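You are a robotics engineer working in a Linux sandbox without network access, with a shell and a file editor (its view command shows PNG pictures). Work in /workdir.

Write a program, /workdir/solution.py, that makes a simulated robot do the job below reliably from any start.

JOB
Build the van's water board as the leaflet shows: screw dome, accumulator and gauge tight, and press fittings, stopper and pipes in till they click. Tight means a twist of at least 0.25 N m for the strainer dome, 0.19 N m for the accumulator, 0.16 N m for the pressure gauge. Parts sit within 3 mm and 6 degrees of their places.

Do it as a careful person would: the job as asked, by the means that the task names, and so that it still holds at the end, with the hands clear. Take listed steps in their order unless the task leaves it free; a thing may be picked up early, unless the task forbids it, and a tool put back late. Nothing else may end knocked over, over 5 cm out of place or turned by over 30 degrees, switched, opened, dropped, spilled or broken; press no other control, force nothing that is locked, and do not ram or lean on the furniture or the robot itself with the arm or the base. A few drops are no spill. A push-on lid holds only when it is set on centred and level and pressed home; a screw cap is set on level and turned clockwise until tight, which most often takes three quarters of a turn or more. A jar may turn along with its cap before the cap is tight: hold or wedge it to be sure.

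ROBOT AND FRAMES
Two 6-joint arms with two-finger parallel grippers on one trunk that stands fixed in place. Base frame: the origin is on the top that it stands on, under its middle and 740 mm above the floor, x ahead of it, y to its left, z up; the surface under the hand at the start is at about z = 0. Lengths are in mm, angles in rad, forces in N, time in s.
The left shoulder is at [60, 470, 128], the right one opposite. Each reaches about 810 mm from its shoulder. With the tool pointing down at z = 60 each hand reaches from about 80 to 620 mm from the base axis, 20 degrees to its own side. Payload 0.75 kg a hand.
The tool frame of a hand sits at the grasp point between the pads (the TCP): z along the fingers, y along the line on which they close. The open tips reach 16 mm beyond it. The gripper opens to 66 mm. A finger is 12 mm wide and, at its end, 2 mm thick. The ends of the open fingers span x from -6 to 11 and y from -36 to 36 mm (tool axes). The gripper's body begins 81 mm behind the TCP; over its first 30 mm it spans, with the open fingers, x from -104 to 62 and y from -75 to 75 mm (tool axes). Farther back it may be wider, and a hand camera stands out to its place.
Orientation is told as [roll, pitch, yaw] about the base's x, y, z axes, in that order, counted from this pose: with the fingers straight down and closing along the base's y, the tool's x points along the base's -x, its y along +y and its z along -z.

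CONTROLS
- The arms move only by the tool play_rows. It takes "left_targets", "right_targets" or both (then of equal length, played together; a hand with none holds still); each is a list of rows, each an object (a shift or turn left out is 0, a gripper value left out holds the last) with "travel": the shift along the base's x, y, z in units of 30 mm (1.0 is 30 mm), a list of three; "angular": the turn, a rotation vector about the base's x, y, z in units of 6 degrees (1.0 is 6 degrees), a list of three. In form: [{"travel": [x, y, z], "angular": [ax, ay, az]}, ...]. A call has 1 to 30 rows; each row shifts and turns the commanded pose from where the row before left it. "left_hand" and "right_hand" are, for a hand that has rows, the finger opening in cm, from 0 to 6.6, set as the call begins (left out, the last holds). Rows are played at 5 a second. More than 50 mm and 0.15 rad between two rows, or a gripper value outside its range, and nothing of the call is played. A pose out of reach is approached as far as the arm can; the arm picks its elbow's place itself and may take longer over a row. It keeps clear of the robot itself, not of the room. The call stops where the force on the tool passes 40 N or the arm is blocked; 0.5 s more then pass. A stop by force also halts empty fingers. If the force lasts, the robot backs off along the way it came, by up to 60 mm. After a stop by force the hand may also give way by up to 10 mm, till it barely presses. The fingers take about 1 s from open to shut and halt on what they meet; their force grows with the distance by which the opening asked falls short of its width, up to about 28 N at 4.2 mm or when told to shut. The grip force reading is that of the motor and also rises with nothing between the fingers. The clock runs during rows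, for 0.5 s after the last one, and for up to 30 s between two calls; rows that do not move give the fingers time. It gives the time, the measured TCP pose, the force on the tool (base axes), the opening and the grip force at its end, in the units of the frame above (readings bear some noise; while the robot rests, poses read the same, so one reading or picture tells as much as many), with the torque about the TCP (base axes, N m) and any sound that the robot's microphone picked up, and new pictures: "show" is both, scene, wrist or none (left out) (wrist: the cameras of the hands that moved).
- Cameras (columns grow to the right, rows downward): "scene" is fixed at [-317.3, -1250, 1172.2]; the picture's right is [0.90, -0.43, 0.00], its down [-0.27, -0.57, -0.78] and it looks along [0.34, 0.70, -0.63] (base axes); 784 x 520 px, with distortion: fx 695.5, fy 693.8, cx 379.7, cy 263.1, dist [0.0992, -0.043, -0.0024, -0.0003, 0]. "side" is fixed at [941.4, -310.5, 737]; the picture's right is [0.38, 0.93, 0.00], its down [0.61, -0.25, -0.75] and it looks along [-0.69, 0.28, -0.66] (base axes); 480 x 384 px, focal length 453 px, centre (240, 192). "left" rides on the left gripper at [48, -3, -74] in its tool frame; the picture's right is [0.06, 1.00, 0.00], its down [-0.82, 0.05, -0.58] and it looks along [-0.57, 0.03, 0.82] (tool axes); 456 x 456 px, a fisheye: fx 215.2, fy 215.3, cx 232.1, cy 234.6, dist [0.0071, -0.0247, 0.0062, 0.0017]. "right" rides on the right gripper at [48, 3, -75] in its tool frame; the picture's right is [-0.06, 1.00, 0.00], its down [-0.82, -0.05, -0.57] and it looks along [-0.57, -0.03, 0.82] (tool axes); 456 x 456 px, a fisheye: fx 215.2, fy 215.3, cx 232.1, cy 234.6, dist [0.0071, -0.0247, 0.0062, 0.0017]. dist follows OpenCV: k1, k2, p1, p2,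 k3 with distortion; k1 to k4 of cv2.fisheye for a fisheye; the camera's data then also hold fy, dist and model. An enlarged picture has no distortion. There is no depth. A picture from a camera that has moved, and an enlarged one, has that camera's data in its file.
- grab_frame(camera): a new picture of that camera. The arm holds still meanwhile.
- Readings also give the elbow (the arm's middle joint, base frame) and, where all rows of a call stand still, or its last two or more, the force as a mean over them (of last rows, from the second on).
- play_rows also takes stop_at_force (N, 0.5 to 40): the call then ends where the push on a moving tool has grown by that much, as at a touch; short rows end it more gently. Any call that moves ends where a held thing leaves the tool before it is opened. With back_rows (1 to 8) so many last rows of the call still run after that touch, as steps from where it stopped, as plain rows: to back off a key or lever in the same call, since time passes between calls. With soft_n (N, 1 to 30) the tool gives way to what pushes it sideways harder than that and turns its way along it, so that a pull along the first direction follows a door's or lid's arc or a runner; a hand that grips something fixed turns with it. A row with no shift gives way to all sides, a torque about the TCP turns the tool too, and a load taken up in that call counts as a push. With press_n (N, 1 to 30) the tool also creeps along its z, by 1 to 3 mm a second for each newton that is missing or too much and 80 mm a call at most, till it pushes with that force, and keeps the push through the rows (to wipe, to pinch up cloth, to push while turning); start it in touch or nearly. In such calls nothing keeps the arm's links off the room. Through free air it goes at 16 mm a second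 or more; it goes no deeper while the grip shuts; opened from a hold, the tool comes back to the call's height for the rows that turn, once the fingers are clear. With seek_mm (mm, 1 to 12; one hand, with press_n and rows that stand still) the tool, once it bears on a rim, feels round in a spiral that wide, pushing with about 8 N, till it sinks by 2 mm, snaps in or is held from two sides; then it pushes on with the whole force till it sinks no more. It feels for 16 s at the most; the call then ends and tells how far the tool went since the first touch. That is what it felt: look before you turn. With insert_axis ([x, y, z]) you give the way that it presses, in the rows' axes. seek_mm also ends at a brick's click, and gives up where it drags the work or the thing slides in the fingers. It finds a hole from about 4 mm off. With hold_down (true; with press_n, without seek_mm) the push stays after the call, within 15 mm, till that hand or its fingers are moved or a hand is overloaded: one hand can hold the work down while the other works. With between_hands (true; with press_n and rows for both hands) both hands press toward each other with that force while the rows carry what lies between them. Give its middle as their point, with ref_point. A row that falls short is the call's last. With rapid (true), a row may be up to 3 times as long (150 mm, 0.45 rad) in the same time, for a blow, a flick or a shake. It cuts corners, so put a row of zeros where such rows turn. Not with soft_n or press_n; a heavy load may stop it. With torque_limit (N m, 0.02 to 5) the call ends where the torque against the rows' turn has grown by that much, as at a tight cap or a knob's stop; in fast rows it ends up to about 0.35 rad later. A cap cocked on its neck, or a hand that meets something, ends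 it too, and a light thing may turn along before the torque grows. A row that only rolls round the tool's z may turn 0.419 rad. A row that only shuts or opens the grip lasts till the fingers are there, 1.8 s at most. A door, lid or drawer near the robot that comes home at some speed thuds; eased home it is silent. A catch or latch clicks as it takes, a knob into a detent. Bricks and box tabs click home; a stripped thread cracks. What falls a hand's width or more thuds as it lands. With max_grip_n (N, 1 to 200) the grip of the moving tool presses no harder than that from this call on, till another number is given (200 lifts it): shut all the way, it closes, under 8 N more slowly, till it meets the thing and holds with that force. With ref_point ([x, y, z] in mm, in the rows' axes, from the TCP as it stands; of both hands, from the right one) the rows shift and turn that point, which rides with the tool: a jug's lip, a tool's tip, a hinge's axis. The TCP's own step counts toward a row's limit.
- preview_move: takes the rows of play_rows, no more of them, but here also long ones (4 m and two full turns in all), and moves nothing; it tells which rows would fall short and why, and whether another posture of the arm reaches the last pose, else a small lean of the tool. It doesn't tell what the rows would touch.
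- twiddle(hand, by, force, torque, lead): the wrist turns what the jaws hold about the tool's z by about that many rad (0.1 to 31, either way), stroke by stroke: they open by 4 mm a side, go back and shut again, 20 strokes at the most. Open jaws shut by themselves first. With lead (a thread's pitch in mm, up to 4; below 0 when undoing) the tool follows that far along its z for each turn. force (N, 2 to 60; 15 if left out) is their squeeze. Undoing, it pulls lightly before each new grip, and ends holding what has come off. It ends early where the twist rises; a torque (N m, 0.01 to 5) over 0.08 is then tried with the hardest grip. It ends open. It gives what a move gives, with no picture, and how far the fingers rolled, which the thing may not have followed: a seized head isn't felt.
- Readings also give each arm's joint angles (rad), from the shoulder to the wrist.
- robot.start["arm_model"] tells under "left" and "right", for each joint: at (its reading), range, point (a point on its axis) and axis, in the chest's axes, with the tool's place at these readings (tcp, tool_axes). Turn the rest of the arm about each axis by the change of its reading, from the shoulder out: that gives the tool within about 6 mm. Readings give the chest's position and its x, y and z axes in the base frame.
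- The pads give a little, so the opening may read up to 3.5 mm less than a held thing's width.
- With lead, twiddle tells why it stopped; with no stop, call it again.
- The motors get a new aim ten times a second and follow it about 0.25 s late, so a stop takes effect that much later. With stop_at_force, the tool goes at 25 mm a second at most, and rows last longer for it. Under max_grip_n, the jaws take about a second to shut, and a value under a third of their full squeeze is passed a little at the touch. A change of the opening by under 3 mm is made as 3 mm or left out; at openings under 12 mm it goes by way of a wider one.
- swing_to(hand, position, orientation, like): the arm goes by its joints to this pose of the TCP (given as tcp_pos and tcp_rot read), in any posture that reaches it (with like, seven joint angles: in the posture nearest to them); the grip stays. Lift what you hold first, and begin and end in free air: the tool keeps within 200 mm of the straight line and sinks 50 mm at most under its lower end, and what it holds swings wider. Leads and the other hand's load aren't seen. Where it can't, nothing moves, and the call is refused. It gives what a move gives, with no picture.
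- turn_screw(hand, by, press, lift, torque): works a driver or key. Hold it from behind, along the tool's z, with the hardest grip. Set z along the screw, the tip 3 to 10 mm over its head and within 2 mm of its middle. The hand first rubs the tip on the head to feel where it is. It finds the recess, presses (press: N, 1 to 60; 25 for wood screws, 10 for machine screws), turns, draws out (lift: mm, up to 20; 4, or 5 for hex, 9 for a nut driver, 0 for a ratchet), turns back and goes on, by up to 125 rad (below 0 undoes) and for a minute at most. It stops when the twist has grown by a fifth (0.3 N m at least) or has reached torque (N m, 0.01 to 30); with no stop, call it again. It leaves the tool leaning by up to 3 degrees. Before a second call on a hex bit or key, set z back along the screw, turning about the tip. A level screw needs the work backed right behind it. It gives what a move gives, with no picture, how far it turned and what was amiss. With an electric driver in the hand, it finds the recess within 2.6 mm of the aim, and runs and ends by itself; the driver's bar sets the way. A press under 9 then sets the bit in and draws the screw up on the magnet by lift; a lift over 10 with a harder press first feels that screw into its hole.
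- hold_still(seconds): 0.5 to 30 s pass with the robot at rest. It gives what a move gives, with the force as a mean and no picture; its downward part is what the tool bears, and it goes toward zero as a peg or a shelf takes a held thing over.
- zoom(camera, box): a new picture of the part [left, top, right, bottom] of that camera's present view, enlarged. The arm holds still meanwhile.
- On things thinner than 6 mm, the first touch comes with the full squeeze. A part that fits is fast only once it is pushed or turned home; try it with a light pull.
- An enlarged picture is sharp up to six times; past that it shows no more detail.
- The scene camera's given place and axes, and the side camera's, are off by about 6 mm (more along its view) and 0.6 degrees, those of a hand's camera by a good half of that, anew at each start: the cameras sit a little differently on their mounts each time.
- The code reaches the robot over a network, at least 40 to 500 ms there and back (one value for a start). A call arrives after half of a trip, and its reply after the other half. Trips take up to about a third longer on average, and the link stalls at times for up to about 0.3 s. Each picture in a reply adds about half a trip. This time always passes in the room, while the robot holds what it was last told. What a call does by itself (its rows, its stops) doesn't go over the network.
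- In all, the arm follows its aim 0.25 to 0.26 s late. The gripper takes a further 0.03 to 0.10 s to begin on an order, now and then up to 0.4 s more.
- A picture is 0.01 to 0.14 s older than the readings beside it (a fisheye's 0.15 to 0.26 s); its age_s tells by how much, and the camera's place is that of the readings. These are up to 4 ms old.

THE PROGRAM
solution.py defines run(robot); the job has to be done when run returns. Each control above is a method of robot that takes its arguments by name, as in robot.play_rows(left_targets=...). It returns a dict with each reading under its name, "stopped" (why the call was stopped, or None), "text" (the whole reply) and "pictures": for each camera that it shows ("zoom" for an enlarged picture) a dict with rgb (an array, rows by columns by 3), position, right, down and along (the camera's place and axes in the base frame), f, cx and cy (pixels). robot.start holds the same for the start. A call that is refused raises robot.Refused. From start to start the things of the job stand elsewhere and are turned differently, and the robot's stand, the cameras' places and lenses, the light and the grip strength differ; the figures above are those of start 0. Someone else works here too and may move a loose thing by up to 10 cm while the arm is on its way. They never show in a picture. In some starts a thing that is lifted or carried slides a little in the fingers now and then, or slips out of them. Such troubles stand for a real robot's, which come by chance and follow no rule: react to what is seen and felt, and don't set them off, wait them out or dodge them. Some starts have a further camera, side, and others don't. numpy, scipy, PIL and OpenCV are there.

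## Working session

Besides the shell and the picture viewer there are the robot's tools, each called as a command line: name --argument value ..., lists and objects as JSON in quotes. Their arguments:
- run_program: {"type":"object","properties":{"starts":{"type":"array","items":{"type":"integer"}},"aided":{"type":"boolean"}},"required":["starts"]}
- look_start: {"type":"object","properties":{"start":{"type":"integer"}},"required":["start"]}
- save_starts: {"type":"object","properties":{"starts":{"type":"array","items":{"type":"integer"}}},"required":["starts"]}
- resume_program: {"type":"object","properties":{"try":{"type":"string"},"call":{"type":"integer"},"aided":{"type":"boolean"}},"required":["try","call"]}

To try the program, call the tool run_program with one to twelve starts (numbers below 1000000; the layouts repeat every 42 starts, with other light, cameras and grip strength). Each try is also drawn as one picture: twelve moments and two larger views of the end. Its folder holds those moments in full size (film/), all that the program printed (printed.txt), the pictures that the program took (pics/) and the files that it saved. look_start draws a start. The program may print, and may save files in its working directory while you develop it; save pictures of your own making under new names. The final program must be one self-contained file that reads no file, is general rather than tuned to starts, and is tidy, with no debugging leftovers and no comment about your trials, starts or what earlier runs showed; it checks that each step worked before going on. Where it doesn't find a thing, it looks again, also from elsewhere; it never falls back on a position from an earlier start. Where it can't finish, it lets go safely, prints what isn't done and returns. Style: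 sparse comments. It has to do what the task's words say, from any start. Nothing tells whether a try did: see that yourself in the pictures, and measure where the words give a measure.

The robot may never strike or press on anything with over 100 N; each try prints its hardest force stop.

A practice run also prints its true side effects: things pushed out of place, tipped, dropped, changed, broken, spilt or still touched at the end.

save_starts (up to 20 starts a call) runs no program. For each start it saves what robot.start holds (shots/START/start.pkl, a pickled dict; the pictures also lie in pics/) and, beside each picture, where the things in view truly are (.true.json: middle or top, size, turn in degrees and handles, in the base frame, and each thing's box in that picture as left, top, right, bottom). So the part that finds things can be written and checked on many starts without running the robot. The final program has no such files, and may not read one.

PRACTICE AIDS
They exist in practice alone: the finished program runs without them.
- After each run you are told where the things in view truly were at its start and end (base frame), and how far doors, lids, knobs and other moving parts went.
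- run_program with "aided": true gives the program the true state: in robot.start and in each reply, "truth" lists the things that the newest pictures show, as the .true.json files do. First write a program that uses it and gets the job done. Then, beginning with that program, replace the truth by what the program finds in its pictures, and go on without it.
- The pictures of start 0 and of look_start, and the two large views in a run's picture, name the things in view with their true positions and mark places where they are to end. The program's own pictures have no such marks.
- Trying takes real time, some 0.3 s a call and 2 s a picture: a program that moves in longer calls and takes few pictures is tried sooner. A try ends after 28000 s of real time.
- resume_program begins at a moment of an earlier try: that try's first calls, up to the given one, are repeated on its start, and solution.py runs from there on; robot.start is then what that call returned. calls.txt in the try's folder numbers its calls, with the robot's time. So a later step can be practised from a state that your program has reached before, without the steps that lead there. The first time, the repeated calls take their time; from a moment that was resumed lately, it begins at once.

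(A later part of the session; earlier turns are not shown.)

View /workdir/tmp/sides.png

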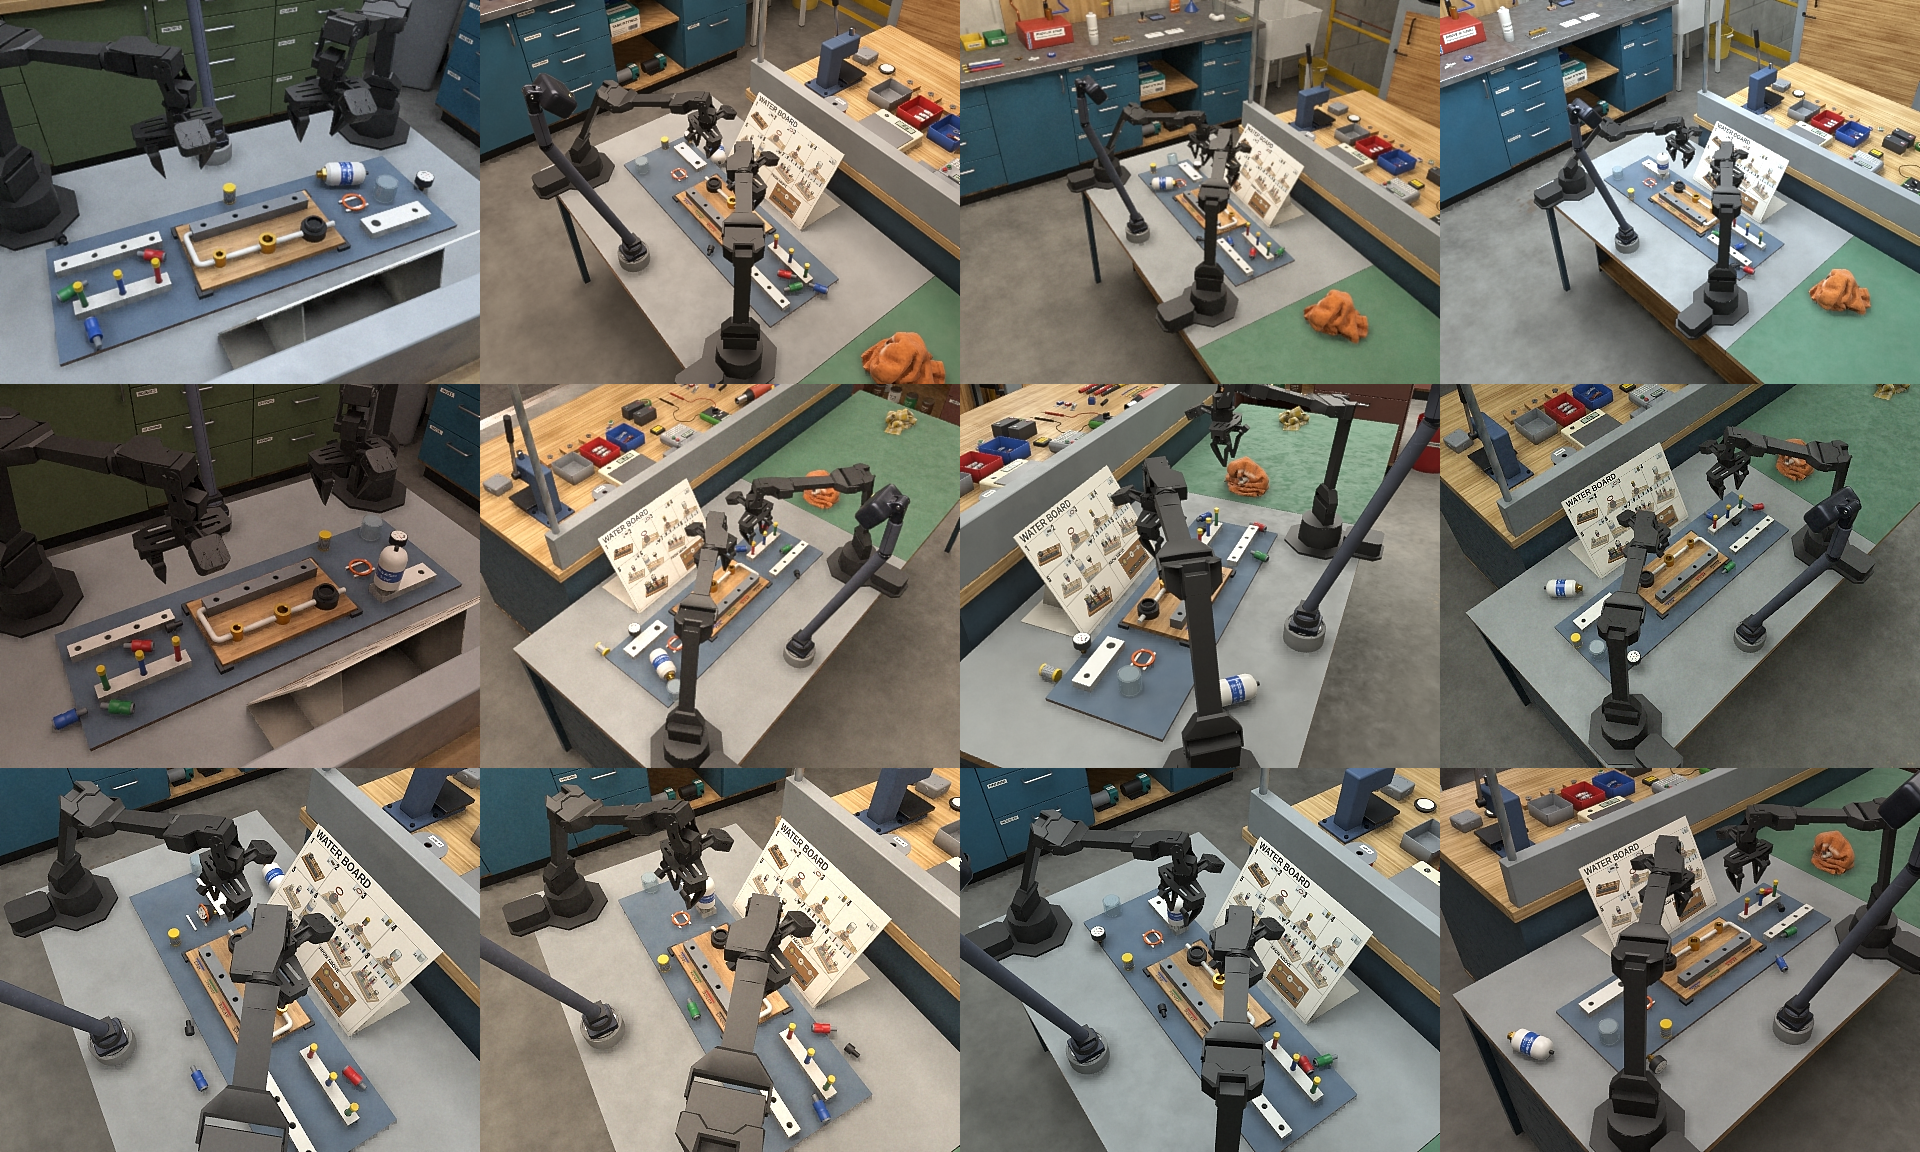

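```bash
cd /workdir; cat > solution.py <<'EOF'
import numpy as np
from PIL import Image
def run(robot):
    def sv(r,n):
        for c,p in r['pictures'].items():
            Image.fromarray(p['rgb']).save(f'{n}_{c}.png')
            print(n,c,{k:(v if k!='rgb' else v.shape) for k,v in p.items()})
    r=robot.play_rows(left_targets=[{'travel':[0,1,0]}]*6,right_targets=[{'travel':[0.1,1,0.1]}]*6,show='both')
    print(r['text']); sv(r,'a')
    print(r.get('truth'))
    for i,b in enumerate([[100,230,360,430],[140,230,250,340],[230,230,340,340],[100,320,240,430],[230,320,370,430],[120,70,340,230]]):
        r=robot.zoom(camera='right',box=b); sv(r,f'z{i}')
    print(r['text'])
    r=robot.zoom(camera='scene',box=[410,100,570,290]); sv(r,'zs')
EOF
python3 -c "
import json,glob
import collections
for s in range(42):
    T={}
    for c in ['scene','side','left','right']:
        try: d=json.load(open(f'shots/{s}/pics/000_{c}.true.json'))
        except: print('no',c,s); continue
        for t in d['things']: T[(t['name'],tuple(t['centre']))]=t
    print(s, ' | '.join(f\"{n.split()[-1][:5]} {int(c[0])},{int(c[1])},{int(c[2])} t{t['tilt']}\" for (n,c),t in T.items() if not (n in('pipe tail',) and c[0]==380) and not (n=='manifold plate' and c==(340,-20,36)) and not (n=='water kit board' and c==(330,-20,15)) and not (n=='dome seal' and c==(325,230,19))))
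"
```

```text
0 scree 199,-32,31 t0 | dome 327,314,34 t0 | accum 241,249,36 t92 | gauge 336,420,23 t0 | fitti 441,-384,21 t90 | fitti 331,-408,21 t90 | fitti 304,-247,21 t90 | stopp 180,-413,13 t99 | leafl 607,32,133 t0
1 scree 370,396,31 t0 | dome 233,340,34 t0 | accum 506,236,27 t91 | gauge 465,365,32 t0 | fitti 388,-441,21 t90 | fitti 326,-395,21 t90 | fitti 343,-349,21 t90 | stopp 207,-130,20 t90 | leafl 605,-21,133 t0
2 scree 264,388,31 t0 | dome 386,419,32 t20 | accum 246,243,36 t92 | gauge 455,290,32 t0 | fitti 300,-241,21 t90 | fitti 440,-393,21 t90 | fitti 342,-343,21 t90 | stopp 205,-170,20 t90 | leafl 605,-24,133 t0
3 scree 200,215,31 t0 | dome 252,377,34 t0 | accum 410,230,81 t0 | gauge 478,318,23 t0 | fitti 316,-341,21 t90 | fitti 303,-232,21 t90 | fitti 241,-443,21 t90 | stopp 223,-396,20 t90 | leafl 593,-90,133 t0
4 scree 217,201,31 t0 | dome 230,335,34 t0 | accum 410,230,81 t0 | gauge 306,353,32 t0 | fitti 398,-464,14 t94 | fitti 422,-385,21 t90 | fitti 309,-307,21 t90 | stopp 291,-224,20 t90 | leafl 607,38,133 t0
5 scree 492,399,15 t90 | dome 202,363,34 t0 | accum 292,324,36 t92 | gauge 452,290,32 t0 | fitti 439,-243,21 t90 | fitti 303,-364,21 t90 | fitti 439,-407,21 t90 | stopp 195,-277,20 t90 | leafl 610,5,133 t0
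6 scree 499,348,15 t90 | dome 313,315,34 t0 | accum 100,250,27 t92 | gauge 469,258,32 t0 | fitti 440,-433,21 t90 | fitti 202,-284,21 t90 | fitti 258,-448,21 t90 | stopp 415,-368,20 t90 | leafl 592,6,133 t0
7 scree 367,397,31 t0 | dome 293,373,34 t0 | accum 557,302,27 t92 | gauge 191,316,32 t0 | fitti 431,-286,21 t90 | fitti 225,-150,21 t90 | fitti 341,-439,21 t90 | stopp 345,-336,20 t90 | leafl 601,-31,133 t0
8 seal 348,229,36 t94 | scree 245,195,31 t0 | dome 419,407,34 t0 | accum 597,254,27 t92 | gauge 365,230,28 t55 | fitti 138,-168,12 t90 | fitti 211,-299,21 t90 | fitti 440,-339,21 t90 | stopp 171,-49,11 t90 | leafl 591,-41,133 t0
9 scree 209,95,31 t0 | dome 303,407,34 t0 | accum 410,230,81 t0 | gauge 450,325,32 t0 | fitti 345,-417,21 t90 | fitti 216,-63,21 t90 | fitti 471,-271,21 t90 | stopp 498,-349,11 t90 | leafl 588,3,133 t0
10 scree 217,183,31 t0 | dome 285,399,34 t0 | accum 410,230,81 t0 | gauge 194,311,32 t0 | fitti 296,-216,21 t90 | fitti 465,-345,21 t89 | fitti 416,-322,21 t90 | stopp 214,-2,20 t90 | leafl 598,-27,133 t0
11 scree 208,251,31 t0 | dome 299,362,34 t0 | accum 406,522,27 t92 | gauge 160,333,21 t90 | fitti 171,-167,13 t94 | fitti 234,-281,21 t90 | fitti 420,-392,21 t90 | stopp 334,-370,20 t90 | leafl 594,-39,133 t0
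12 seal 325,180,19 t0 | scree 163,115,15 t90 | dome 176,226,31 t15 | accum 495,145,29 t91 | gauge 211,322,32 t0 | fitti 314,-345,21 t90 | fitti 326,-440,21 t90 | fitti 356,-485,21 t90 | stopp 446,-321,20 t90 | plate 340,-70,36 t0 | board 330,-70,15 t0 | leafl 607,-71,133 t0
13 scree 168,278,15 t90 | dome 230,366,34 t0 | accum 560,279,27 t92 | gauge 329,450,21 t90 | fitti 194,-299,21 t90 | fitti 486,-278,12 t90 | fitti 341,-432,21 t90 | stopp 413,-265,20 t90 | leafl 602,-54,133 t0
14 scree 202,-10,31 t0 | dome 231,242,34 t0 | accum 586,263,27 t92 | gauge 233,353,32 t0 | fitti 439,-352,21 t90 | fitti 310,-358,21 t90 | fitti 211,-383,21 t90 | stopp 202,-124,20 t90 | leafl 595,-138,133 t0
15 scree 249,436,15 t90 | dome 205,320,34 t0 | accum 410,230,81 t0 | gauge 348,326,32 t0 | fitti 223,-433,21 t90 | fitti 198,-247,21 t90 | fitti 325,-434,21 t90 | stopp 344,-244,20 t90 | leafl 595,-19,133 t0
16 scree 349,308,31 t0 | dome 418,421,32 t18 | accum 109,56,27 t92 | gauge 220,219,32 t0 | fitti 301,-385,21 t90 | fitti 487,-361,14 t94 | fitti 158,-213,12 t90 | stopp 210,-466,18 t180 | leafl 596,-25,133 t0
17 seal 325,280,19 t0 | scree 208,313,31 t0 | dome 222,418,34 t0 | accum 65,119,28 t90 | gauge 360,393,32 t0 | fitti 204,-235,21 t90 | fitti 200,-178,21 t90 | fitti 221,-103,21 t90 | stopp 289,-407,14 t100 | plate 340,30,36 t0 | board 330,30,15 t0 | leafl 590,97,133 t0
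18 scree 198,201,31 t0 | dome 483,364,31 t16 | accum 255,312,36 t92 | gauge 345,372,32 t0 | fitti 465,-383,21 t90 | fitti 192,-363,21 t90 | fitti 377,-455,20 t109 | stopp 545,-232,11 t90 | leafl 607,1,133 t0
19 scree 218,-50,31 t0 | dome 236,286,34 t0 | accum 599,390,27 t92 | gauge 220,371,32 t0 | fitti 480,-268,17 t66 | fitti 130,-310,12 t90 | fitti 447,-435,21 t90 | stopp 339,-301,20 t90 | leafl 588,-13,133 t0
20 seal 325,280,19 t0 | scree 168,72,15 t90 | dome 320,386,34 t0 | accum 580,320,27 t92 | gauge 243,403,32 t0 | fitti 167,-285,13 t94 | fitti 205,-261,21 t90 | fitti 316,-165,21 t90 | stopp 442,-245,20 t90 | plate 340,30,36 t0 | board 330,30,15 t0 | leafl 605,-3,133 t0
21 scree 462,299,31 t0 | dome 197,38,34 t0 | accum 311,337,36 t92 | gauge 193,157,32 t0 | fitti 207,-107,21 t90 | fitti 460,-488,12 t90 | fitti 427,-257,21 t90 | stopp 323,-420,20 t90 | leafl 592,-65,133 t0
22 scree 206,-41,31 t0 | dome 224,234,34 t0 | accum 81,249,27 t92 | gauge 315,189,32 t0 | fitti 317,-370,21 t90 | fitti 207,-125,21 t90 | fitti 374,-440,21 t90 | stopp 242,-213,20 t90 | leafl 595,-51,133 t0
23 scree 197,114,31 t0 | dome 330,341,34 t0 | accum 410,230,81 t0 | gauge 456,351,32 t0 | fitti 452,-314,21 t90 | fitti 409,-482,12 t90 | fitti 260,-517,12 t90 | stopp 310,-387,20 t90 | leafl 600,-76,133 t0
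24 scree 466,311,31 t0 | dome 453,413,32 t18 | accum 249,217,36 t92 | gauge 310,397,32 t0 | fitti 211,-257,21 t90 | fitti 223,-152,21 t90 | fitti 330,-262,21 t90 | stopp 209,-398,20 t90 | leafl 600,20,133 t0
25 scree 322,387,31 t0 | dome 179,166,32 t18 | accum 512,523,27 t92 | gauge 254,243,32 t0 | fitti 459,-323,21 t90 | fitti 216,32,21 t90 | fitti 311,-377,21 t90 | stopp 227,-388,20 t90 | leafl 613,79,133 t0
26 scree 191,-9,31 t0 | dome 422,405,34 t0 | accum 410,230,81 t0 | gauge 240,350,32 t0 | fitti 468,-433,21 t90 | fitti 397,-451,21 t90 | fitti 327,-444,21 t90 | stopp 207,-224,20 t90 | leafl 595,-22,133 t0
27 scree 276,387,31 t0 | dome 176,202,31 t16 | accum 210,308,36 t92 | gauge 270,187,32 t0 | fitti 177,-126,18 t104 | fitti 307,-304,21 t90 | fitti 518,-409,12 t90 | stopp 476,-302,14 t100 | leafl 599,1,133 t0
28 scree 414,389,31 t0 | dome 325,385,34 t0 | accum 201,354,36 t92 | gauge 569,255,17 t59 | fitti 425,-413,21 t90 | fitti 217,-425,21 t90 | fitti 359,-426,21 t90 | stopp 209,-214,20 t90 | leafl 601,-136,133 t0
29 scree 414,400,31 t0 | dome 197,20,34 t0 | accum 582,227,27 t92 | gauge 251,254,32 t0 | fitti 337,-403,21 t90 | fitti 220,-128,21 t90 | fitti 320,-281,21 t90 | stopp 222,-315,20 t90 | leafl 593,-100,133 t0
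30 scree 499,219,15 t90 | dome 180,332,32 t19 | accum 220,206,36 t92 | gauge 303,398,32 t0 | fitti 208,-251,21 t90 | fitti 289,-441,21 t90 | fitti 446,-441,21 t90 | stopp 458,-251,20 t90 | leafl 596,-53,133 t0
31 seal 325,180,19 t0 | scree 283,346,31 t0 | dome 239,162,34 t0 | accum 410,180,81 t0 | gauge 411,382,17 t61 | fitti 417,-320,21 t90 | fitti 326,-300,21 t90 | fitti 413,-477,21 t90 | stopp 479,-300,13 t99 | plate 340,-70,36 t0 | board 330,-70,15 t0 | leafl 594,-44,133 t0
32 scree 157,-47,15 t90 | dome 203,144,34 t0 | accum 611,166,27 t92 | gauge 299,180,32 t0 | fitti 427,-306,21 t90 | fitti 220,52,21 t90 | fitti 365,-472,13 t94 | stopp 224,-234,20 t90 | leafl 600,-118,133 t0
33 seal 325,280,19 t0 | scree 256,451,31 t0 | dome 358,363,34 t0 | accum 200,184,37 t91 | gauge 526,338,23 t180 | fitti 440,-201,21 t90 | fitti 295,-376,21 t90 | fitti 321,-237,21 t90 | stopp 452,-260,20 t90 | plate 340,30,36 t0 | board 330,30,15 t0 | leafl 602,27,133 t0
34 scree 294,394,31 t0 | dome 220,310,34 t0 | accum 616,285,27 t92 | gauge 370,389,32 t0 | fitti 214,-401,21 t90 | fitti 197,-205,21 t90 | fitti 327,-281,21 t90 | stopp 337,-381,20 t90 | leafl 603,-39,133 t0
35 scree 498,375,15 t90 | dome 248,340,34 t0 | accum 410,230,81 t0 | gauge 359,341,32 t0 | fitti 340,-427,21 t90 | fitti 212,-308,21 t90 | fitti 316,-327,21 t90 | stopp 132,-53,11 t90 | leafl 591,-16,133 t0
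36 seal 325,280,19 t0 | scree 219,219,31 t0 | dome 248,380,34 t0 | accum 410,280,81 t0 | gauge 208,147,32 t0 | fitti 301,-311,21 t90 | fitti 346,-308,21 t90 | fitti 193,-250,21 t90 | stopp 459,-305,20 t90 | plate 340,30,36 t0 | board 330,30,15 t0 | leafl 586,-46,133 t0
37 scree 202,379,31 t0 | dome 244,225,34 t0 | accum 410,230,81 t0 | gauge 199,152,32 t0 | fitti 200,-240,21 t90 | fitti 464,-244,21 t90 | fitti 464,-407,21 t90 | stopp 512,-360,11 t90 | leafl 610,-22,133 t0
38 scree 282,309,31 t0 | dome 309,385,34 t0 | accum 178,64,34 t103 | gauge 450,374,32 t0 | fitti 341,-272,21 t90 | fitti 191,-113,21 t88 | fitti 214,-188,21 t90 | stopp 272,-461,13 t98 | leafl 592,-17,133 t0
39 scree 260,191,31 t0 | dome 343,402,34 t0 | accum 252,422,34 t103 | gauge 497,340,16 t60 | fitti 495,-277,13 t93 | fitti 449,-496,12 t90 | fitti 359,-426,21 t90 | stopp 496,-407,18 t180 | leafl 597,-22,133 t0
40 scree 198,314,31 t0 | dome 342,319,34 t0 | accum 196,61,36 t91 | gauge 498,280,16 t60 | fitti 441,-255,21 t90 | fitti 317,-265,21 t90 | fitti 450,-347,21 t90 | stopp 202,-152,20 t90 | leafl 598,-1,133 t0
41 scree 204,-4,31 t0 | dome 303,395,34 t0 | accum 240,302,36 t92 | gauge 203,105,32 t0 | fitti 209,-136,21 t90 | fitti 196,-227,21 t89 | fitti 243,-442,21 t90 | stopp 450,-392,20 t90 | leafl 588,-73,133 t0
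```

run_program --starts '[0]' --aided true

```text
start 0: the program ran to its end; ended at 4 s after 8 calls; force stops 0; side effects: none; picture: runs/004_start0/film.png
truly, at the start (base frame, mm): dome seal middle [325.0, 230.0, 19.0], turned -90.0 degrees; strainer screen middle [199.0, -32.0, 31.0], turned 141.0 degrees; strainer dome middle [327.0, 314.0, 34.0], turned -34.0 degrees; accumulator middle [241.0, 249.0, 36.0], turned -14.0 degrees; pressure gauge middle [336.0, 420.0, 23.0], turned -108.0 degrees; check fitting middle [441.0, -384.0, 21.0], turned -84.0 degrees; pipe tail middle [380.0, -320.0, 49.0], turned -90.0 degrees; check fitting middle [331.0, -408.0, 21.0], turned -161.0 degrees; pipe tail middle [380.0, -390.0, 49.0], turned -90.0 degrees; check fitting middle [304.0, -247.0, 21.0], turned 148.0 degrees; pipe tail middle [380.0, -250.0, 49.0], turned -90.0 degrees; port stopper middle [180.0, -413.0, 13.0], turned 103.0 degrees; manifold plate middle [340.0, -20.0, 36.0], turned -90.0 degrees; water kit board middle [330.0, -20.0, 15.0], turned -90.0 degrees; water board leaflet middle [607.0, 32.0, 133.0], turned -89.0 degrees
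truly, at the end (base frame, mm): dome seal middle [325.0, 230.0, 19.0], turned -90.0 degrees; strainer screen middle [199.0, -32.0, 31.0], turned 141.0 degrees; strainer dome middle [327.0, 314.0, 34.0], turned -34.0 degrees; accumulator middle [241.0, 249.0, 36.0], turned -14.0 degrees; pressure gauge middle [336.0, 420.0, 23.0], turned -108.0 degrees; check fitting middle [441.0, -384.0, 21.0], turned -84.0 degrees; pipe tail middle [380.0, -320.0, 49.0], turned -90.0 degrees; check fitting middle [331.0, -408.0, 21.0], turned -161.0 degrees; pipe tail middle [380.0, -390.0, 49.0], turned -90.0 degrees; check fitting middle [304.0, -247.0, 21.0], turned 148.0 degrees; pipe tail middle [380.0, -250.0, 49.0], turned -90.0 degrees; port stopper middle [180.0, -413.0, 13.0], turned 103.0 degrees; manifold plate middle [340.0, -20.0, 36.0], turned -90.0 degrees; water kit board middle [330.0, -20.0, 15.0], turned -90.0 degrees; water board leaflet middle [607.0, 32.0, 133.0], turned -89.0 degrees
 'yaw': -90.0, 'tilt': 0, 'foot_top_z': [9.0, 89.0]}, {'name': 'port stopper', 'centre': [180.0, -413.0, 13.0], 'size': [22.0, 22.0, 36.0], 'yaw': 103.0, 'tilt': 99, 'foot_top_z': [-5.0, 31.0]}, {'name': 'manifold plate', 'centre': [340.0, -20.0, 36.0], 'size': [320.0, 180.0, 53.0], 'yaw': -90.0, 'tilt': 0, 'foot_top_z': [9.0, 62.0]}, {'name': 'water kit board', 'centre': [330.0, -20.0, 15.0], 'size': [860.0, 280.0, 29.0], 'yaw': -90.0, 'tilt': 0, 'foot_top_z': [0.0, 29.0]}, {'name': 'water board leaflet', 'centre': [607.0, 32.0, 133.0], 'size': [420.0, 193.0, 265.0], 'yaw': -89.0, 'tilt': 0, 'foot_top_z': [0.0, 265.0]}]
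z0 zoom {'position': array([278.9, -27.3, 316.4]), 'right': array([ 0.0539,  0.9983, -0.0242]), 'down': array([ 0.8249, -0.0308,  0.5645]), 'along': array([ 0.5628, -0.0503, -0.825 ]), 'f': 207.0, 'cx': 233.7, 'cy': 57.5, 'age_s': 0.189, 'rgb': (456, 456, 3)}
z1 zoom {'position': array([278.9, -27.2, 316.4]), 'right': array([ 0.0539,  0.9983, -0.0241]), 'down': array([ 0.8249, -0.0308,  0.5645]), 'along': array([ 0.5628, -0.0502, -0.825 ]), 'f': 765.3, 'cx': 384.7, 'cy': 17.1, 'age_s': 0.187, 'rgb': (456, 456, 3)}
z2 zoom {'position': array([278.9, -27.2, 316.4]), 'right': array([ 0.0538,  0.9983, -0.0241]), 'down': array([ 0.8248, -0.0309,  0.5646]), 'along': array([ 0.5629, -0.0502, -0.825 ]), 'f': 741.1, 'cx': 7.5, 'cy': 17.6, 'age_s': 0.174, 'rgb': (456, 456, 3)}
z3 zoom {'position': array([278.8, -27.2, 316.4]), 'right': array([ 0.0538,  0.9983, -0.024 ]), 'down': array([ 0.8248, -0.0309,  0.5646]), 'along': array([ 0.5629, -0.0501, -0.825 ]), 'f': 364.4, 'cx': 424.1, 'cy': -152.7, 'age_s': 0.195, 'rgb': (456, 456, 3)}
z4 zoom {'position': array([278.8, -27.2, 316.4]), 'right': array([ 0.0538,  0.9983, -0.0239]), 'down': array([ 0.8248, -0.0309,  0.5646]), 'along': array([ 0.5629, -0.05  , -0.825 ]), 'f': 211.2, 'cx': 2.8, 'cy': 2.8, 'age_s': 0.192, 'rgb': (456, 456, 3)}
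z5 zoom {'position': array([278.8, -27.2, 316.4]), 'right': array([ 0.0538,  0.9983, -0.0238]), 'down': array([ 0.8248, -0.031 ,  0.5647]), 'along': array([ 0.5629, -0.05  , -0.825 ]), 'f': 308.3, 'cx': 233.5, 'cy': 402.6, 'age_s': 0.169, 'rgb': (456, 456, 3)}
1.43 times; it has an f, cx and cy of its own
zs zoom {'position': array([ -317.3, -1250. ,  1172.2]), 'right': array([ 0.9017, -0.4324,  0.    ]), 'down': array([-0.2717, -0.5666, -0.7779]), 'along': array([ 0.3363,  0.7014, -0.6284]), 'f': 1912.2, 'cx': 90.7, 'cy': 446.3, 'age_s': 0.072, 'rgb': (521, 784, 3)}
```

```bash
cd /workdir; ls -R runs/004_start0; cat runs/004_start0/calls.txt; head -c 3000 runs/004_start0/printed.txt; python3 -c "
from PIL import Image
import glob
W=Image.new('RGB',(456*3,456*2+521))
for i in range(6):
    W.paste(Image.open(f'runs/004_start0/z{i}_zoom.png').rotate(180),(456*(i%3),456*(i//3)))
W.paste(Image.open('runs/004_start0/zs_zoom.png'),(0,912))
W.paste(Image.open('runs/004_start0/a_right.png'),(800,912))
W.save('tmp/a.png')
"
```

```text
runs/004_start0:
a_left.png
a_right.png
a_scene.png
calls.txt
film
film.png
pics
printed.txt
solution.py
z0_zoom.png
z1_zoom.png
z2_zoom.png
z3_zoom.png
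z4_zoom.png
z5_zoom.png
zs_zoom.png

runs/004_start0/film:
00_0s.png
01_0s.png
02_0s.png
03_2s.png
04_2s.png
05_2s.png
06_2s.png
07_2s.png
08_2s.png
09_4s.png
10_4s.png
11_4s.png

runs/004_start0/pics:
000_left.json
000_left.png
000_right.json
000_right.png
000_scene.json
000_scene.png
000_side.json
000_side.png
001_left.json
001_left.png
001_right.json
001_right.png
001_scene.json
001_scene.png
002_zoom.json
002_zoom.png
003_zoom.json
003_zoom.png
004_zoom.json
004_zoom.png
005_zoom.json
005_zoom.png
006_zoom.json
006_zoom.png
007_zoom.json
007_zoom.png
008_zoom.json
008_zoom.png
1 1.7 s play_rows
2 2.4 s zoom
3 2.6 s zoom
4 2.8 s zoom
5 3.0 s zoom
6 3.2 s zoom
7 3.5 s zoom
8 3.7 s zoom
t: 1.7
left_tcp_pos: [340.8, 240.6, 252.8]
left_tcp_rot: [0.014, 0.021, -0.004]
left_wrist_force: [5.2, -6.0, 3.2]
left_torque: [0.08, 0.02, 0.11]
left_grip_width: 65.9
left_grasp_force: 0.0
left_joint angles: [0.684, 0.031, 0.0, 1.45, 0.003, 1.686, 0.679]
left_elbow: [113.0, 425.9, 426.0]
right_tcp_pos: [326.4, -31.3, 244.7]
right_tcp_rot: [-0.014, 0.009, 0.005]
right_wrist_force: [-2.8, -3.7, -1.4]
right_torque: [0.01, -0.05, 0.09]
right_grip_width: 65.9
right_grasp_force: 0.2
right_joint angles: [1.025, 0.801, 0.0, 0.246, 0.0, 2.112, 1.019]
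right_elbow: [192.9, -250.0, 294.2]
right hand out of reach, approached as far as the arm can: row 5 (row 5: the arm is stretched; short by 12.0 mm and 0.0 rad)
left joints allow a turn about the tool's z of: [3.665, -2.269]
right joints allow a turn about the tool's z of: [1.92, -4.014]
chest position: [-0.1, 0.0, 128.1]
chest axes: [[1.0, 0.0, 0.0], [0.0, 1.0, 0.0], [0.0, 0.0, 1.0]]
a scene {'position': array([ -317.3, -1250. ,  1172.2]), 'right': array([ 0.9017, -0.4324,  0.    ]), 'down': array([-0.2717, -0.5666, -0.7779]), 'along': array([ 0.3363,  0.7014, -0.6284]), 'f': 695.5, 'cx': 379.7, 'cy': 263.1, 'fy': 693.8, 'dist': array([ 0.0992, -0.043 , -0.0024, -0.0003,  0.    ]), 'model': 'radial', 'age_s': 0.106, 'rgb': (520, 784, 3)}
a right {'position': array([278.6, -27.7, 318.7]), 'right': array([ 0.0537,  0.9984, -0.0157]), 'down': array([ 0.8219, -0.0353,  0.5686]), 'along': array([ 0.5671, -0.0435, -0.8225]), 'f': 215.2, 'cx': 232.1, 'cy': 234.6, 'fy': 215.3, 'dist': array([ 0.0071, -0.0247,  0.0062,  0.0017]), 'model': 'fisheye', 'age_s': 0.18, 'rgb': (456, 456, 3)}
a left {'position': array([294.6, 237.4, 329.3]), 'right': array([-0.0567,  0.9983,  0.015 ]), 'down': array([0.8289, 0.0387, 0.5581]), 'along': array([ 0.5566,  0.044 , -0.8296]), 'f': 215.2, 'cx': 232.1, 'cy': 234.6, 'fy': 215.3, 'dist': array([ 0.0071, -0.0247,  0.0062,  0.0017]), 'model': 'fisheye', 'age_s': 0.214, 'rgb': (456, 456, 3)}
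[{'name': 'dome seal', 'centre': [325.0, 230.0, 19.0], 'size': [54.0, 54.0, 4.0], 'yaw': -90.0, 'tilt': 0, 'foot_top_z': [17.0, 21.0]}, {'name': 'strainer screen', 'centre': [199.0, -32.0, 31.0], 'size': [30.0, 30.0, 44.0], 'yaw': 141.0, 'tilt': 0, 'foot_top_z': [9.0, 53.0]}, {'name': 'strainer dome', 'centre': [327.0, 314.0, 34.0], 'size': [52.0, 52.0, 50.0], 'yaw': -34.0, 'tilt': 0, 'foot_top_z': [9.0, 59.0]}, {'name': 'accumulator', 'centre': [241.0, 249.0, 36.0], 'size': [56.0, 56.0, 129.0], 'yaw': -14.0, 'tilt': 92, 'foot_top_z': [-3.0, 75.0]}, {'name': 'pressure gauge', 'centre': [336.0, 420.0, 23.0], 'size': [42.0, 42.0, 46.0], 'yaw': -108.0, 'tilt': 0, 'foot_top_z': [0.0, 46.0]}, {'name': 'check fitting', 'centre': [441.0, -384.0, 21.0], 'size': [24.0, 24.0, 60.0], 'yaw': -84.0, 'tilt': 90, 'foot_top_z': [4.0, 38.0]}, {'name': 'pipe tail', 'centre': [380.0, -320.0, 49.0], 'size': [15.0, 15.0, 80.0], 'yaw': -90.0, 'tilt': 0, 'foot_top_z': [9.0, 89.0]}, {'name': 'check fitting', 'centre': [3
```

View /workdir/tmp/a.png

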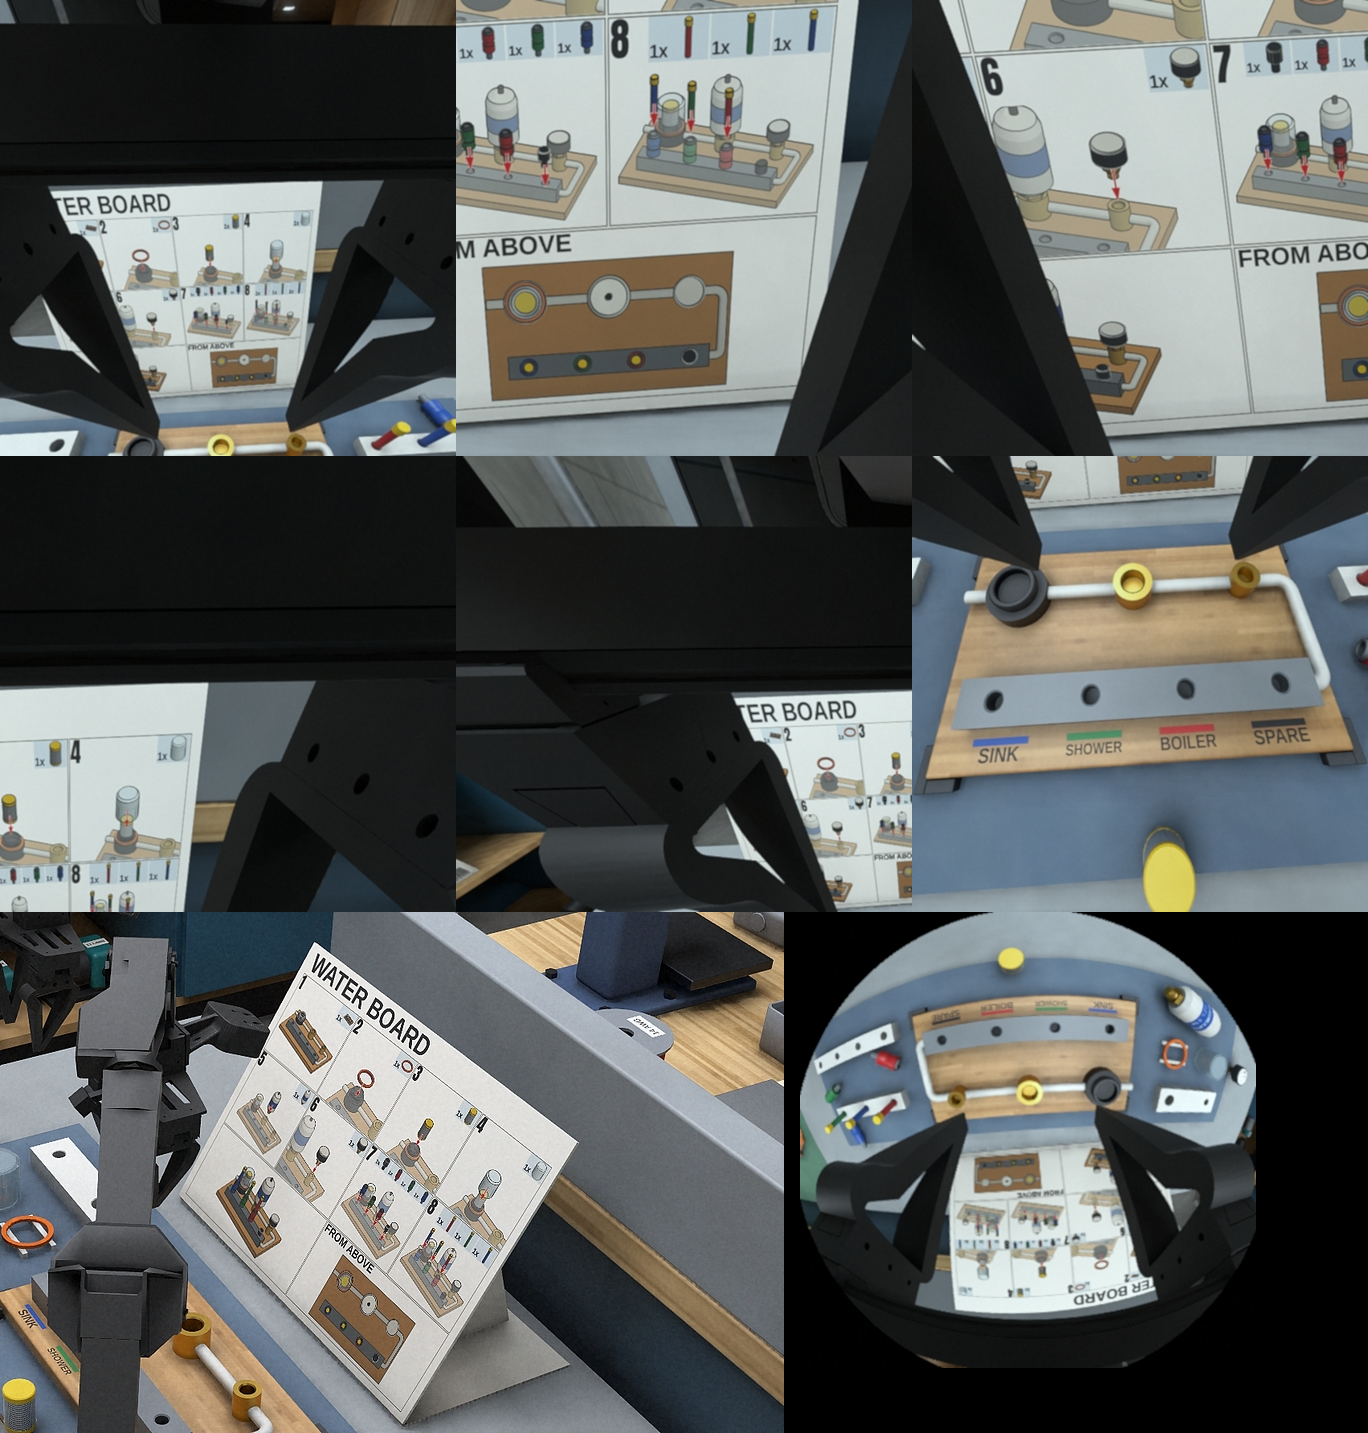

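```bash
cd /workdir; cat > tmp/cam.py <<'EOF'
import numpy as np, cv2, pickle
def project(p,X):
    X=np.asarray(X,float); d=X-np.asarray(p['position'])
    x=d@np.asarray(p['right']); y=d@np.asarray(p['down']); z=d@np.asarray(p['along'])
    fx=p['f']; fy=p.get('fy',fx); k=p.get('dist')
    if p.get('model')=='fisheye':
        r=np.hypot(x,y)+1e-9; t=np.arctan2(r,z); t2=t*t
        td=t*(1+t2*(k[0]+t2*(k[1]+t2*(k[2]+t2*k[3]))))
        a,b=x*td/r,y*td/r
    else:
        a,b=x/z,y/z
        if k is not None:
            r2=a*a+b*b; s=1+r2*(k[0]+r2*(k[1]+r2*k[4]))
            a,b=a*s+2*k[2]*a*b+k[3]*(r2+2*a*a), b*s+k[2]*(r2+2*b*b)+2*k[3]*a*b
    return np.stack([p['cx']+fx*a,p['cy']+fy*b],-1)
def ortho(p,x0,x1,y0,y1,z,s=1.0):
    xs=np.arange(x1,x0,-s); ys=np.arange(y1,y0,-s)
    X=np.stack(np.broadcast_arrays(xs[:,None],ys[None,:],z),-1)
    uv=project(p,X).astype(np.float32)
    return cv2.remap(p['rgb'],uv[...,0],uv[...,1],cv2.INTER_LINEAR)
EOF
python3 -c "
import sys; sys.path.insert(0,'tmp')
from cam import *
from PIL import Image
W=Image.new('RGB',(300*6,170*7))
for s in range(42):
    d=pickle.load(open(f'shots/{s}/start.pkl','rb'))
    print(s,d['left_tcp_pos'],d['right_tcp_pos'],d['chest position'],list(d['pictures']),d['pictures']['scene']['position'],d['pictures']['scene']['f'],d['pictures']['scene']['rgb'].shape,d['pictures']['left']['f'],d['pictures']['left']['rgb'].shape,d['pictures']['left'].get('model'))
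    W.paste(Image.fromarray(ortho(d['pictures']['left'],200,455,-240,210,21,1.5)),(300*(s%6),170*(s//6)))
W.save('tmp/a.png')
"
```

```text
0 [340.5, 93.4, 251.3] [310.4, -168.2, 229.3] [-0.1, 0.0, 128.1] ['scene', 'right', 'left', 'side'] [ -317.3 -1250.   1172.2] 695.5 (520, 784, 3) 215.2 (456, 456, 3) fisheye
1 [341.5, 88.4, 228.3] [307.2, -173.0, 229.7] [-0.2, -0.1, 128.2] ['scene', 'right', 'left', 'side'] [-296.4  989.4 1380.2] 695.5 (520, 784, 3) 215.2 (456, 456, 3) fisheye
2 [343.7, 79.0, 227.9] [304.1, -180.1, 281.6] [0.1, 0.2, 127.9] ['scene', 'right', 'left', 'side'] [-635.4 1131.8 1157.6] 695.5 (520, 784, 3) 215.2 (456, 456, 3) fisheye
3 [348.0, 54.9, 227.3] [358.4, -213.4, 229.7] [0.0, 0.1, 127.8] ['scene', 'right', 'left', 'side'] [ 961.1 -699.3 1026.6] 695.5 (520, 784, 3) 215.2 (456, 456, 3) fisheye
4 [326.3, 136.4, 251.4] [363.3, -205.4, 229.4] [0.1, -0.1, 128.0] ['scene', 'right', 'left', 'side'] [ -344.5 -1207.4  1245.4] 695.5 (520, 784, 3) 215.2 (456, 456, 3) fisheye
5 [280.2, 70.1, 265.1] [314.5, -159.5, 229.7] [-0.0, -0.0, 128.2] ['scene', 'right', 'left', 'side'] [698.3 698.4 651.1] 511.8 (520, 784, 3) 215.2 (456, 456, 3) fisheye
6 [343.9, 79.2, 228.3] [313.9, -276.8, 317.5] [0.1, -0.0, 128.0] ['scene', 'right', 'left', 'side'] [ -550.3 -1593.1  1575.2] 695.5 (520, 784, 3) 215.2 (456, 456, 3) fisheye
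7 [326.0, 136.6, 229.3] [295.4, -195.1, 308.3] [0.0, 0.1, 128.0] ['scene', 'right', 'left', 'side'] [912.3 208.2 905.4] 565.7 (520, 784, 3) 215.2 (456, 456, 3) fisheye
8 [342.8, 80.9, 227.9] [314.0, -159.3, 256.7] [0.1, 0.0, 128.2] ['scene', 'right', 'left', 'side'] [ 860.9 -266.4  863.1] 630.6 (520, 784, 3) 215.2 (456, 456, 3) fisheye
9 [279.7, 71.0, 274.1] [300.1, -185.7, 252.5] [-0.2, -0.0, 128.0] ['scene', 'right', 'left', 'side'] [ 824.9 -261.8  904. ] 578.2 (520, 784, 3) 215.2 (456, 456, 3) fisheye
10 [340.4, 92.8, 227.9] [322.5, -141.7, 229.1] [0.0, 0.0, 127.9] ['scene', 'right', 'left', 'side'] [ 751.6 -622.4  650.9] 531.8 (520, 784, 3) 215.2 (456, 456, 3) fisheye
11 [327.8, 131.1, 256.7] [316.4, -155.4, 229.6] [-0.0, 0.1, 128.0] ['scene', 'right', 'left', 'side'] [-115.1 -866.2 1066.5] 695.5 (520, 784, 3) 215.2 (456, 456, 3) fisheye
12 [287.9, 3.4, 227.4] [297.9, -294.4, 338.0] [-0.0, 0.2, 128.0] ['scene', 'right', 'left', 'side'] [ 947.3 -407.8  742.4] 695.5 (520, 784, 3) 215.2 (456, 456, 3) fisheye
13 [340.0, 91.5, 228.1] [413.0, -299.4, 229.6] [-0.0, -0.1, 127.8] ['scene', 'right', 'left', 'side'] [943.6  71.  936.6] 647.4 (520, 784, 3) 215.2 (456, 456, 3) fisheye
14 [330.3, 125.7, 228.6] [308.5, -172.3, 263.3] [-0.1, 0.1, 128.0] ['scene', 'right', 'left', 'side'] [ 926.4 -261.7  857. ] 676.9 (520, 784, 3) 215.2 (456, 456, 3) fisheye
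15 [349.1, 49.4, 227.2] [331.5, -253.4, 230.6] [-0.1, 0.0, 128.2] ['scene', 'right', 'left', 'side'] [-79.8 656.  752. ] 482.5 (520, 784, 3) 215.2 (456, 456, 3) fisheye
16 [337.6, 100.3, 228.4] [331.7, -254.4, 266.3] [0.1, -0.1, 128.1] ['scene', 'right', 'left', 'side'] [-481.9  729.2 1007.4] 695.5 (520, 784, 3) 215.2 (456, 456, 3) fisheye
17 [318.8, 153.8, 280.1] [335.2, -106.5, 228.3] [-0.2, -0.0, 128.0] ['scene', 'right', 'left', 'side'] [-215.  1209.1 1285.6] 695.5 (520, 784, 3) 215.2 (456, 456, 3) fisheye
18 [333.0, 117.5, 228.6] [387.8, -258.0, 229.7] [-0.1, -0.2, 128.0] ['scene', 'right', 'left', 'side'] [-436.2  672.3  974.4] 695.5 (520, 784, 3) 215.2 (456, 456, 3) fisheye
19 [340.7, 92.2, 227.8] [316.1, -157.5, 269.5] [0.1, 0.1, 127.9] ['scene', 'right', 'left', 'side'] [ 989.7 -867.3  954.6] 695.5 (520, 784, 3) 215.2 (456, 456, 3) fisheye
20 [323.3, 142.1, 229.0] [335.8, -104.9, 228.5] [-0.0, 0.1, 127.9] ['scene', 'right', 'left', 'side'] [ 982.1 -332.  1174.2] 695.5 (520, 784, 3) 215.2 (456, 456, 3) fisheye
21 [326.8, 134.6, 229.2] [311.6, -165.3, 263.8] [0.1, 0.1, 127.9] ['scene', 'right', 'left', 'side'] [  52.2 -601.3  976.2] 651.0 (520, 784, 3) 215.2 (456, 456, 3) fisheye
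22 [339.2, 98.5, 228.1] [375.1, -238.4, 229.9] [-0.1, -0.1, 128.0] ['scene', 'right', 'left', 'side'] [-187.7 -806.1 1164.2] 695.5 (520, 784, 3) 215.2 (456, 456, 3) fisheye
23 [349.2, 49.8, 227.3] [289.5, -203.1, 296.3] [0.0, 0.1, 128.0] ['scene', 'right', 'left', 'side'] [-1046.3 -1389.   1408.5] 695.5 (520, 784, 3) 215.2 (456, 456, 3) fisheye
24 [325.2, 139.5, 229.3] [299.3, -188.9, 282.5] [-0.1, 0.2, 128.2] ['scene', 'right', 'left', 'side'] [671.6 403.  931.1] 489.8 (520, 784, 3) 215.2 (456, 456, 3) fisheye
25 [331.4, 121.7, 228.6] [309.1, -169.6, 229.8] [0.0, -0.1, 128.0] ['scene', 'right', 'left', 'side'] [835.  660.7 823.4] 502.1 (520, 784, 3) 215.2 (456, 456, 3) fisheye
26 [274.9, 90.7, 277.6] [331.0, -255.1, 230.8] [-0.0, -0.0, 128.1] ['scene', 'right', 'left', 'side'] [  6.1 537.9 918.2] 582.0 (520, 784, 3) 215.2 (456, 456, 3) fisheye
27 [333.5, 118.1, 273.0] [345.7, -234.1, 229.9] [0.0, 0.0, 128.1] ['scene', 'right', 'left', 'side'] [ 514.1 -642.9  909.6] 439.8 (520, 784, 3) 215.2 (456, 456, 3) fisheye
28 [332.4, 119.7, 228.5] [308.0, -171.3, 229.8] [-0.1, 0.0, 128.1] ['scene', 'right', 'left', 'side'] [-348.9 -802.5 1563.9] 695.5 (520, 784, 3) 215.2 (456, 456, 3) fisheye
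29 [332.6, 117.4, 229.0] [318.3, -151.1, 229.8] [0.1, -0.0, 127.9] ['scene', 'right', 'left', 'side'] [1061.4  500.1 1093.7] 695.5 (520, 784, 3) 215.2 (456, 456, 3) fisheye
30 [348.0, 58.7, 227.2] [356.1, -217.7, 229.9] [0.0, 0.1, 128.1] ['scene', 'right', 'left', 'side'] [ -454.4 -1245.4  1192.3] 695.5 (520, 784, 3) 215.2 (456, 456, 3) fisheye
31 [287.2, 9.8, 227.5] [320.4, -268.9, 267.8] [0.0, 0.0, 128.0] ['scene', 'right', 'left', 'side'] [ 658.   624.5 1250.7] 647.9 (520, 784, 3) 215.2 (456, 456, 3) fisheye
32 [343.2, 80.1, 228.4] [352.4, -274.9, 279.9] [0.0, -0.0, 128.1] ['scene', 'right', 'left', 'side'] [636.7 449.8 859.3] 494.7 (520, 784, 3) 215.2 (456, 456, 3) fisheye
33 [325.5, 136.9, 269.5] [315.7, -157.6, 229.6] [0.1, 0.0, 128.1] ['scene', 'right', 'left', 'side'] [ 715.9 -470.3  809.6] 542.8 (520, 784, 3) 215.2 (456, 456, 3) fisheye
34 [339.6, 95.1, 228.3] [325.1, -136.0, 274.6] [-0.0, 0.0, 128.0] ['scene', 'right', 'left', 'side'] [-787.1 1378.6 1398.9] 695.5 (520, 784, 3) 215.2 (456, 456, 3) fisheye
35 [341.6, 88.0, 228.1] [362.1, -206.0, 229.3] [-0.1, 0.1, 128.0] ['scene', 'right', 'left', 'side'] [-317.5  999.9 1373.4] 695.5 (520, 784, 3) 215.2 (456, 456, 3) fisheye
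36 [359.0, 213.3, 229.6] [339.0, -93.1, 228.1] [-0.1, -0.0, 128.0] ['scene', 'right', 'left', 'side'] [-261.3 -854.8 1527.4] 695.5 (520, 784, 3) 215.2 (456, 456, 3) fisheye
37 [341.8, 85.6, 228.1] [317.9, -153.9, 282.9] [0.0, -0.0, 127.7] ['scene', 'right', 'left', 'side'] [883.2 345.5 825.1] 678.2 (520, 784, 3) 215.2 (456, 456, 3) fisheye
38 [347.5, 57.6, 227.9] [313.8, -160.8, 251.9] [0.1, -0.0, 128.0] ['scene', 'right', 'left', 'side'] [ 895.6 -501.3  651.5] 695.5 (520, 784, 3) 215.2 (456, 456, 3) fisheye
39 [339.3, 96.5, 228.3] [319.0, -149.6, 229.5] [0.1, 0.1, 128.2] ['scene', 'right', 'left', 'side'] [-277.6  559.7  847.9] 668.9 (520, 784, 3) 215.2 (456, 456, 3) fisheye
40 [342.0, 87.5, 227.7] [360.0, -211.6, 229.8] [0.1, -0.1, 128.0] ['scene', 'right', 'left', 'side'] [709.3 608.8 631.1] 571.1 (520, 784, 3) 215.2 (456, 456, 3) fisheye
41 [339.3, 96.0, 228.7] [301.4, -185.4, 284.7] [-0.0, -0.1, 127.9] ['scene', 'right', 'left', 'side'] [ 562.9 -771.4  638.7] 502.1 (520, 784, 3) 215.2 (456, 456, 3) fisheye
```

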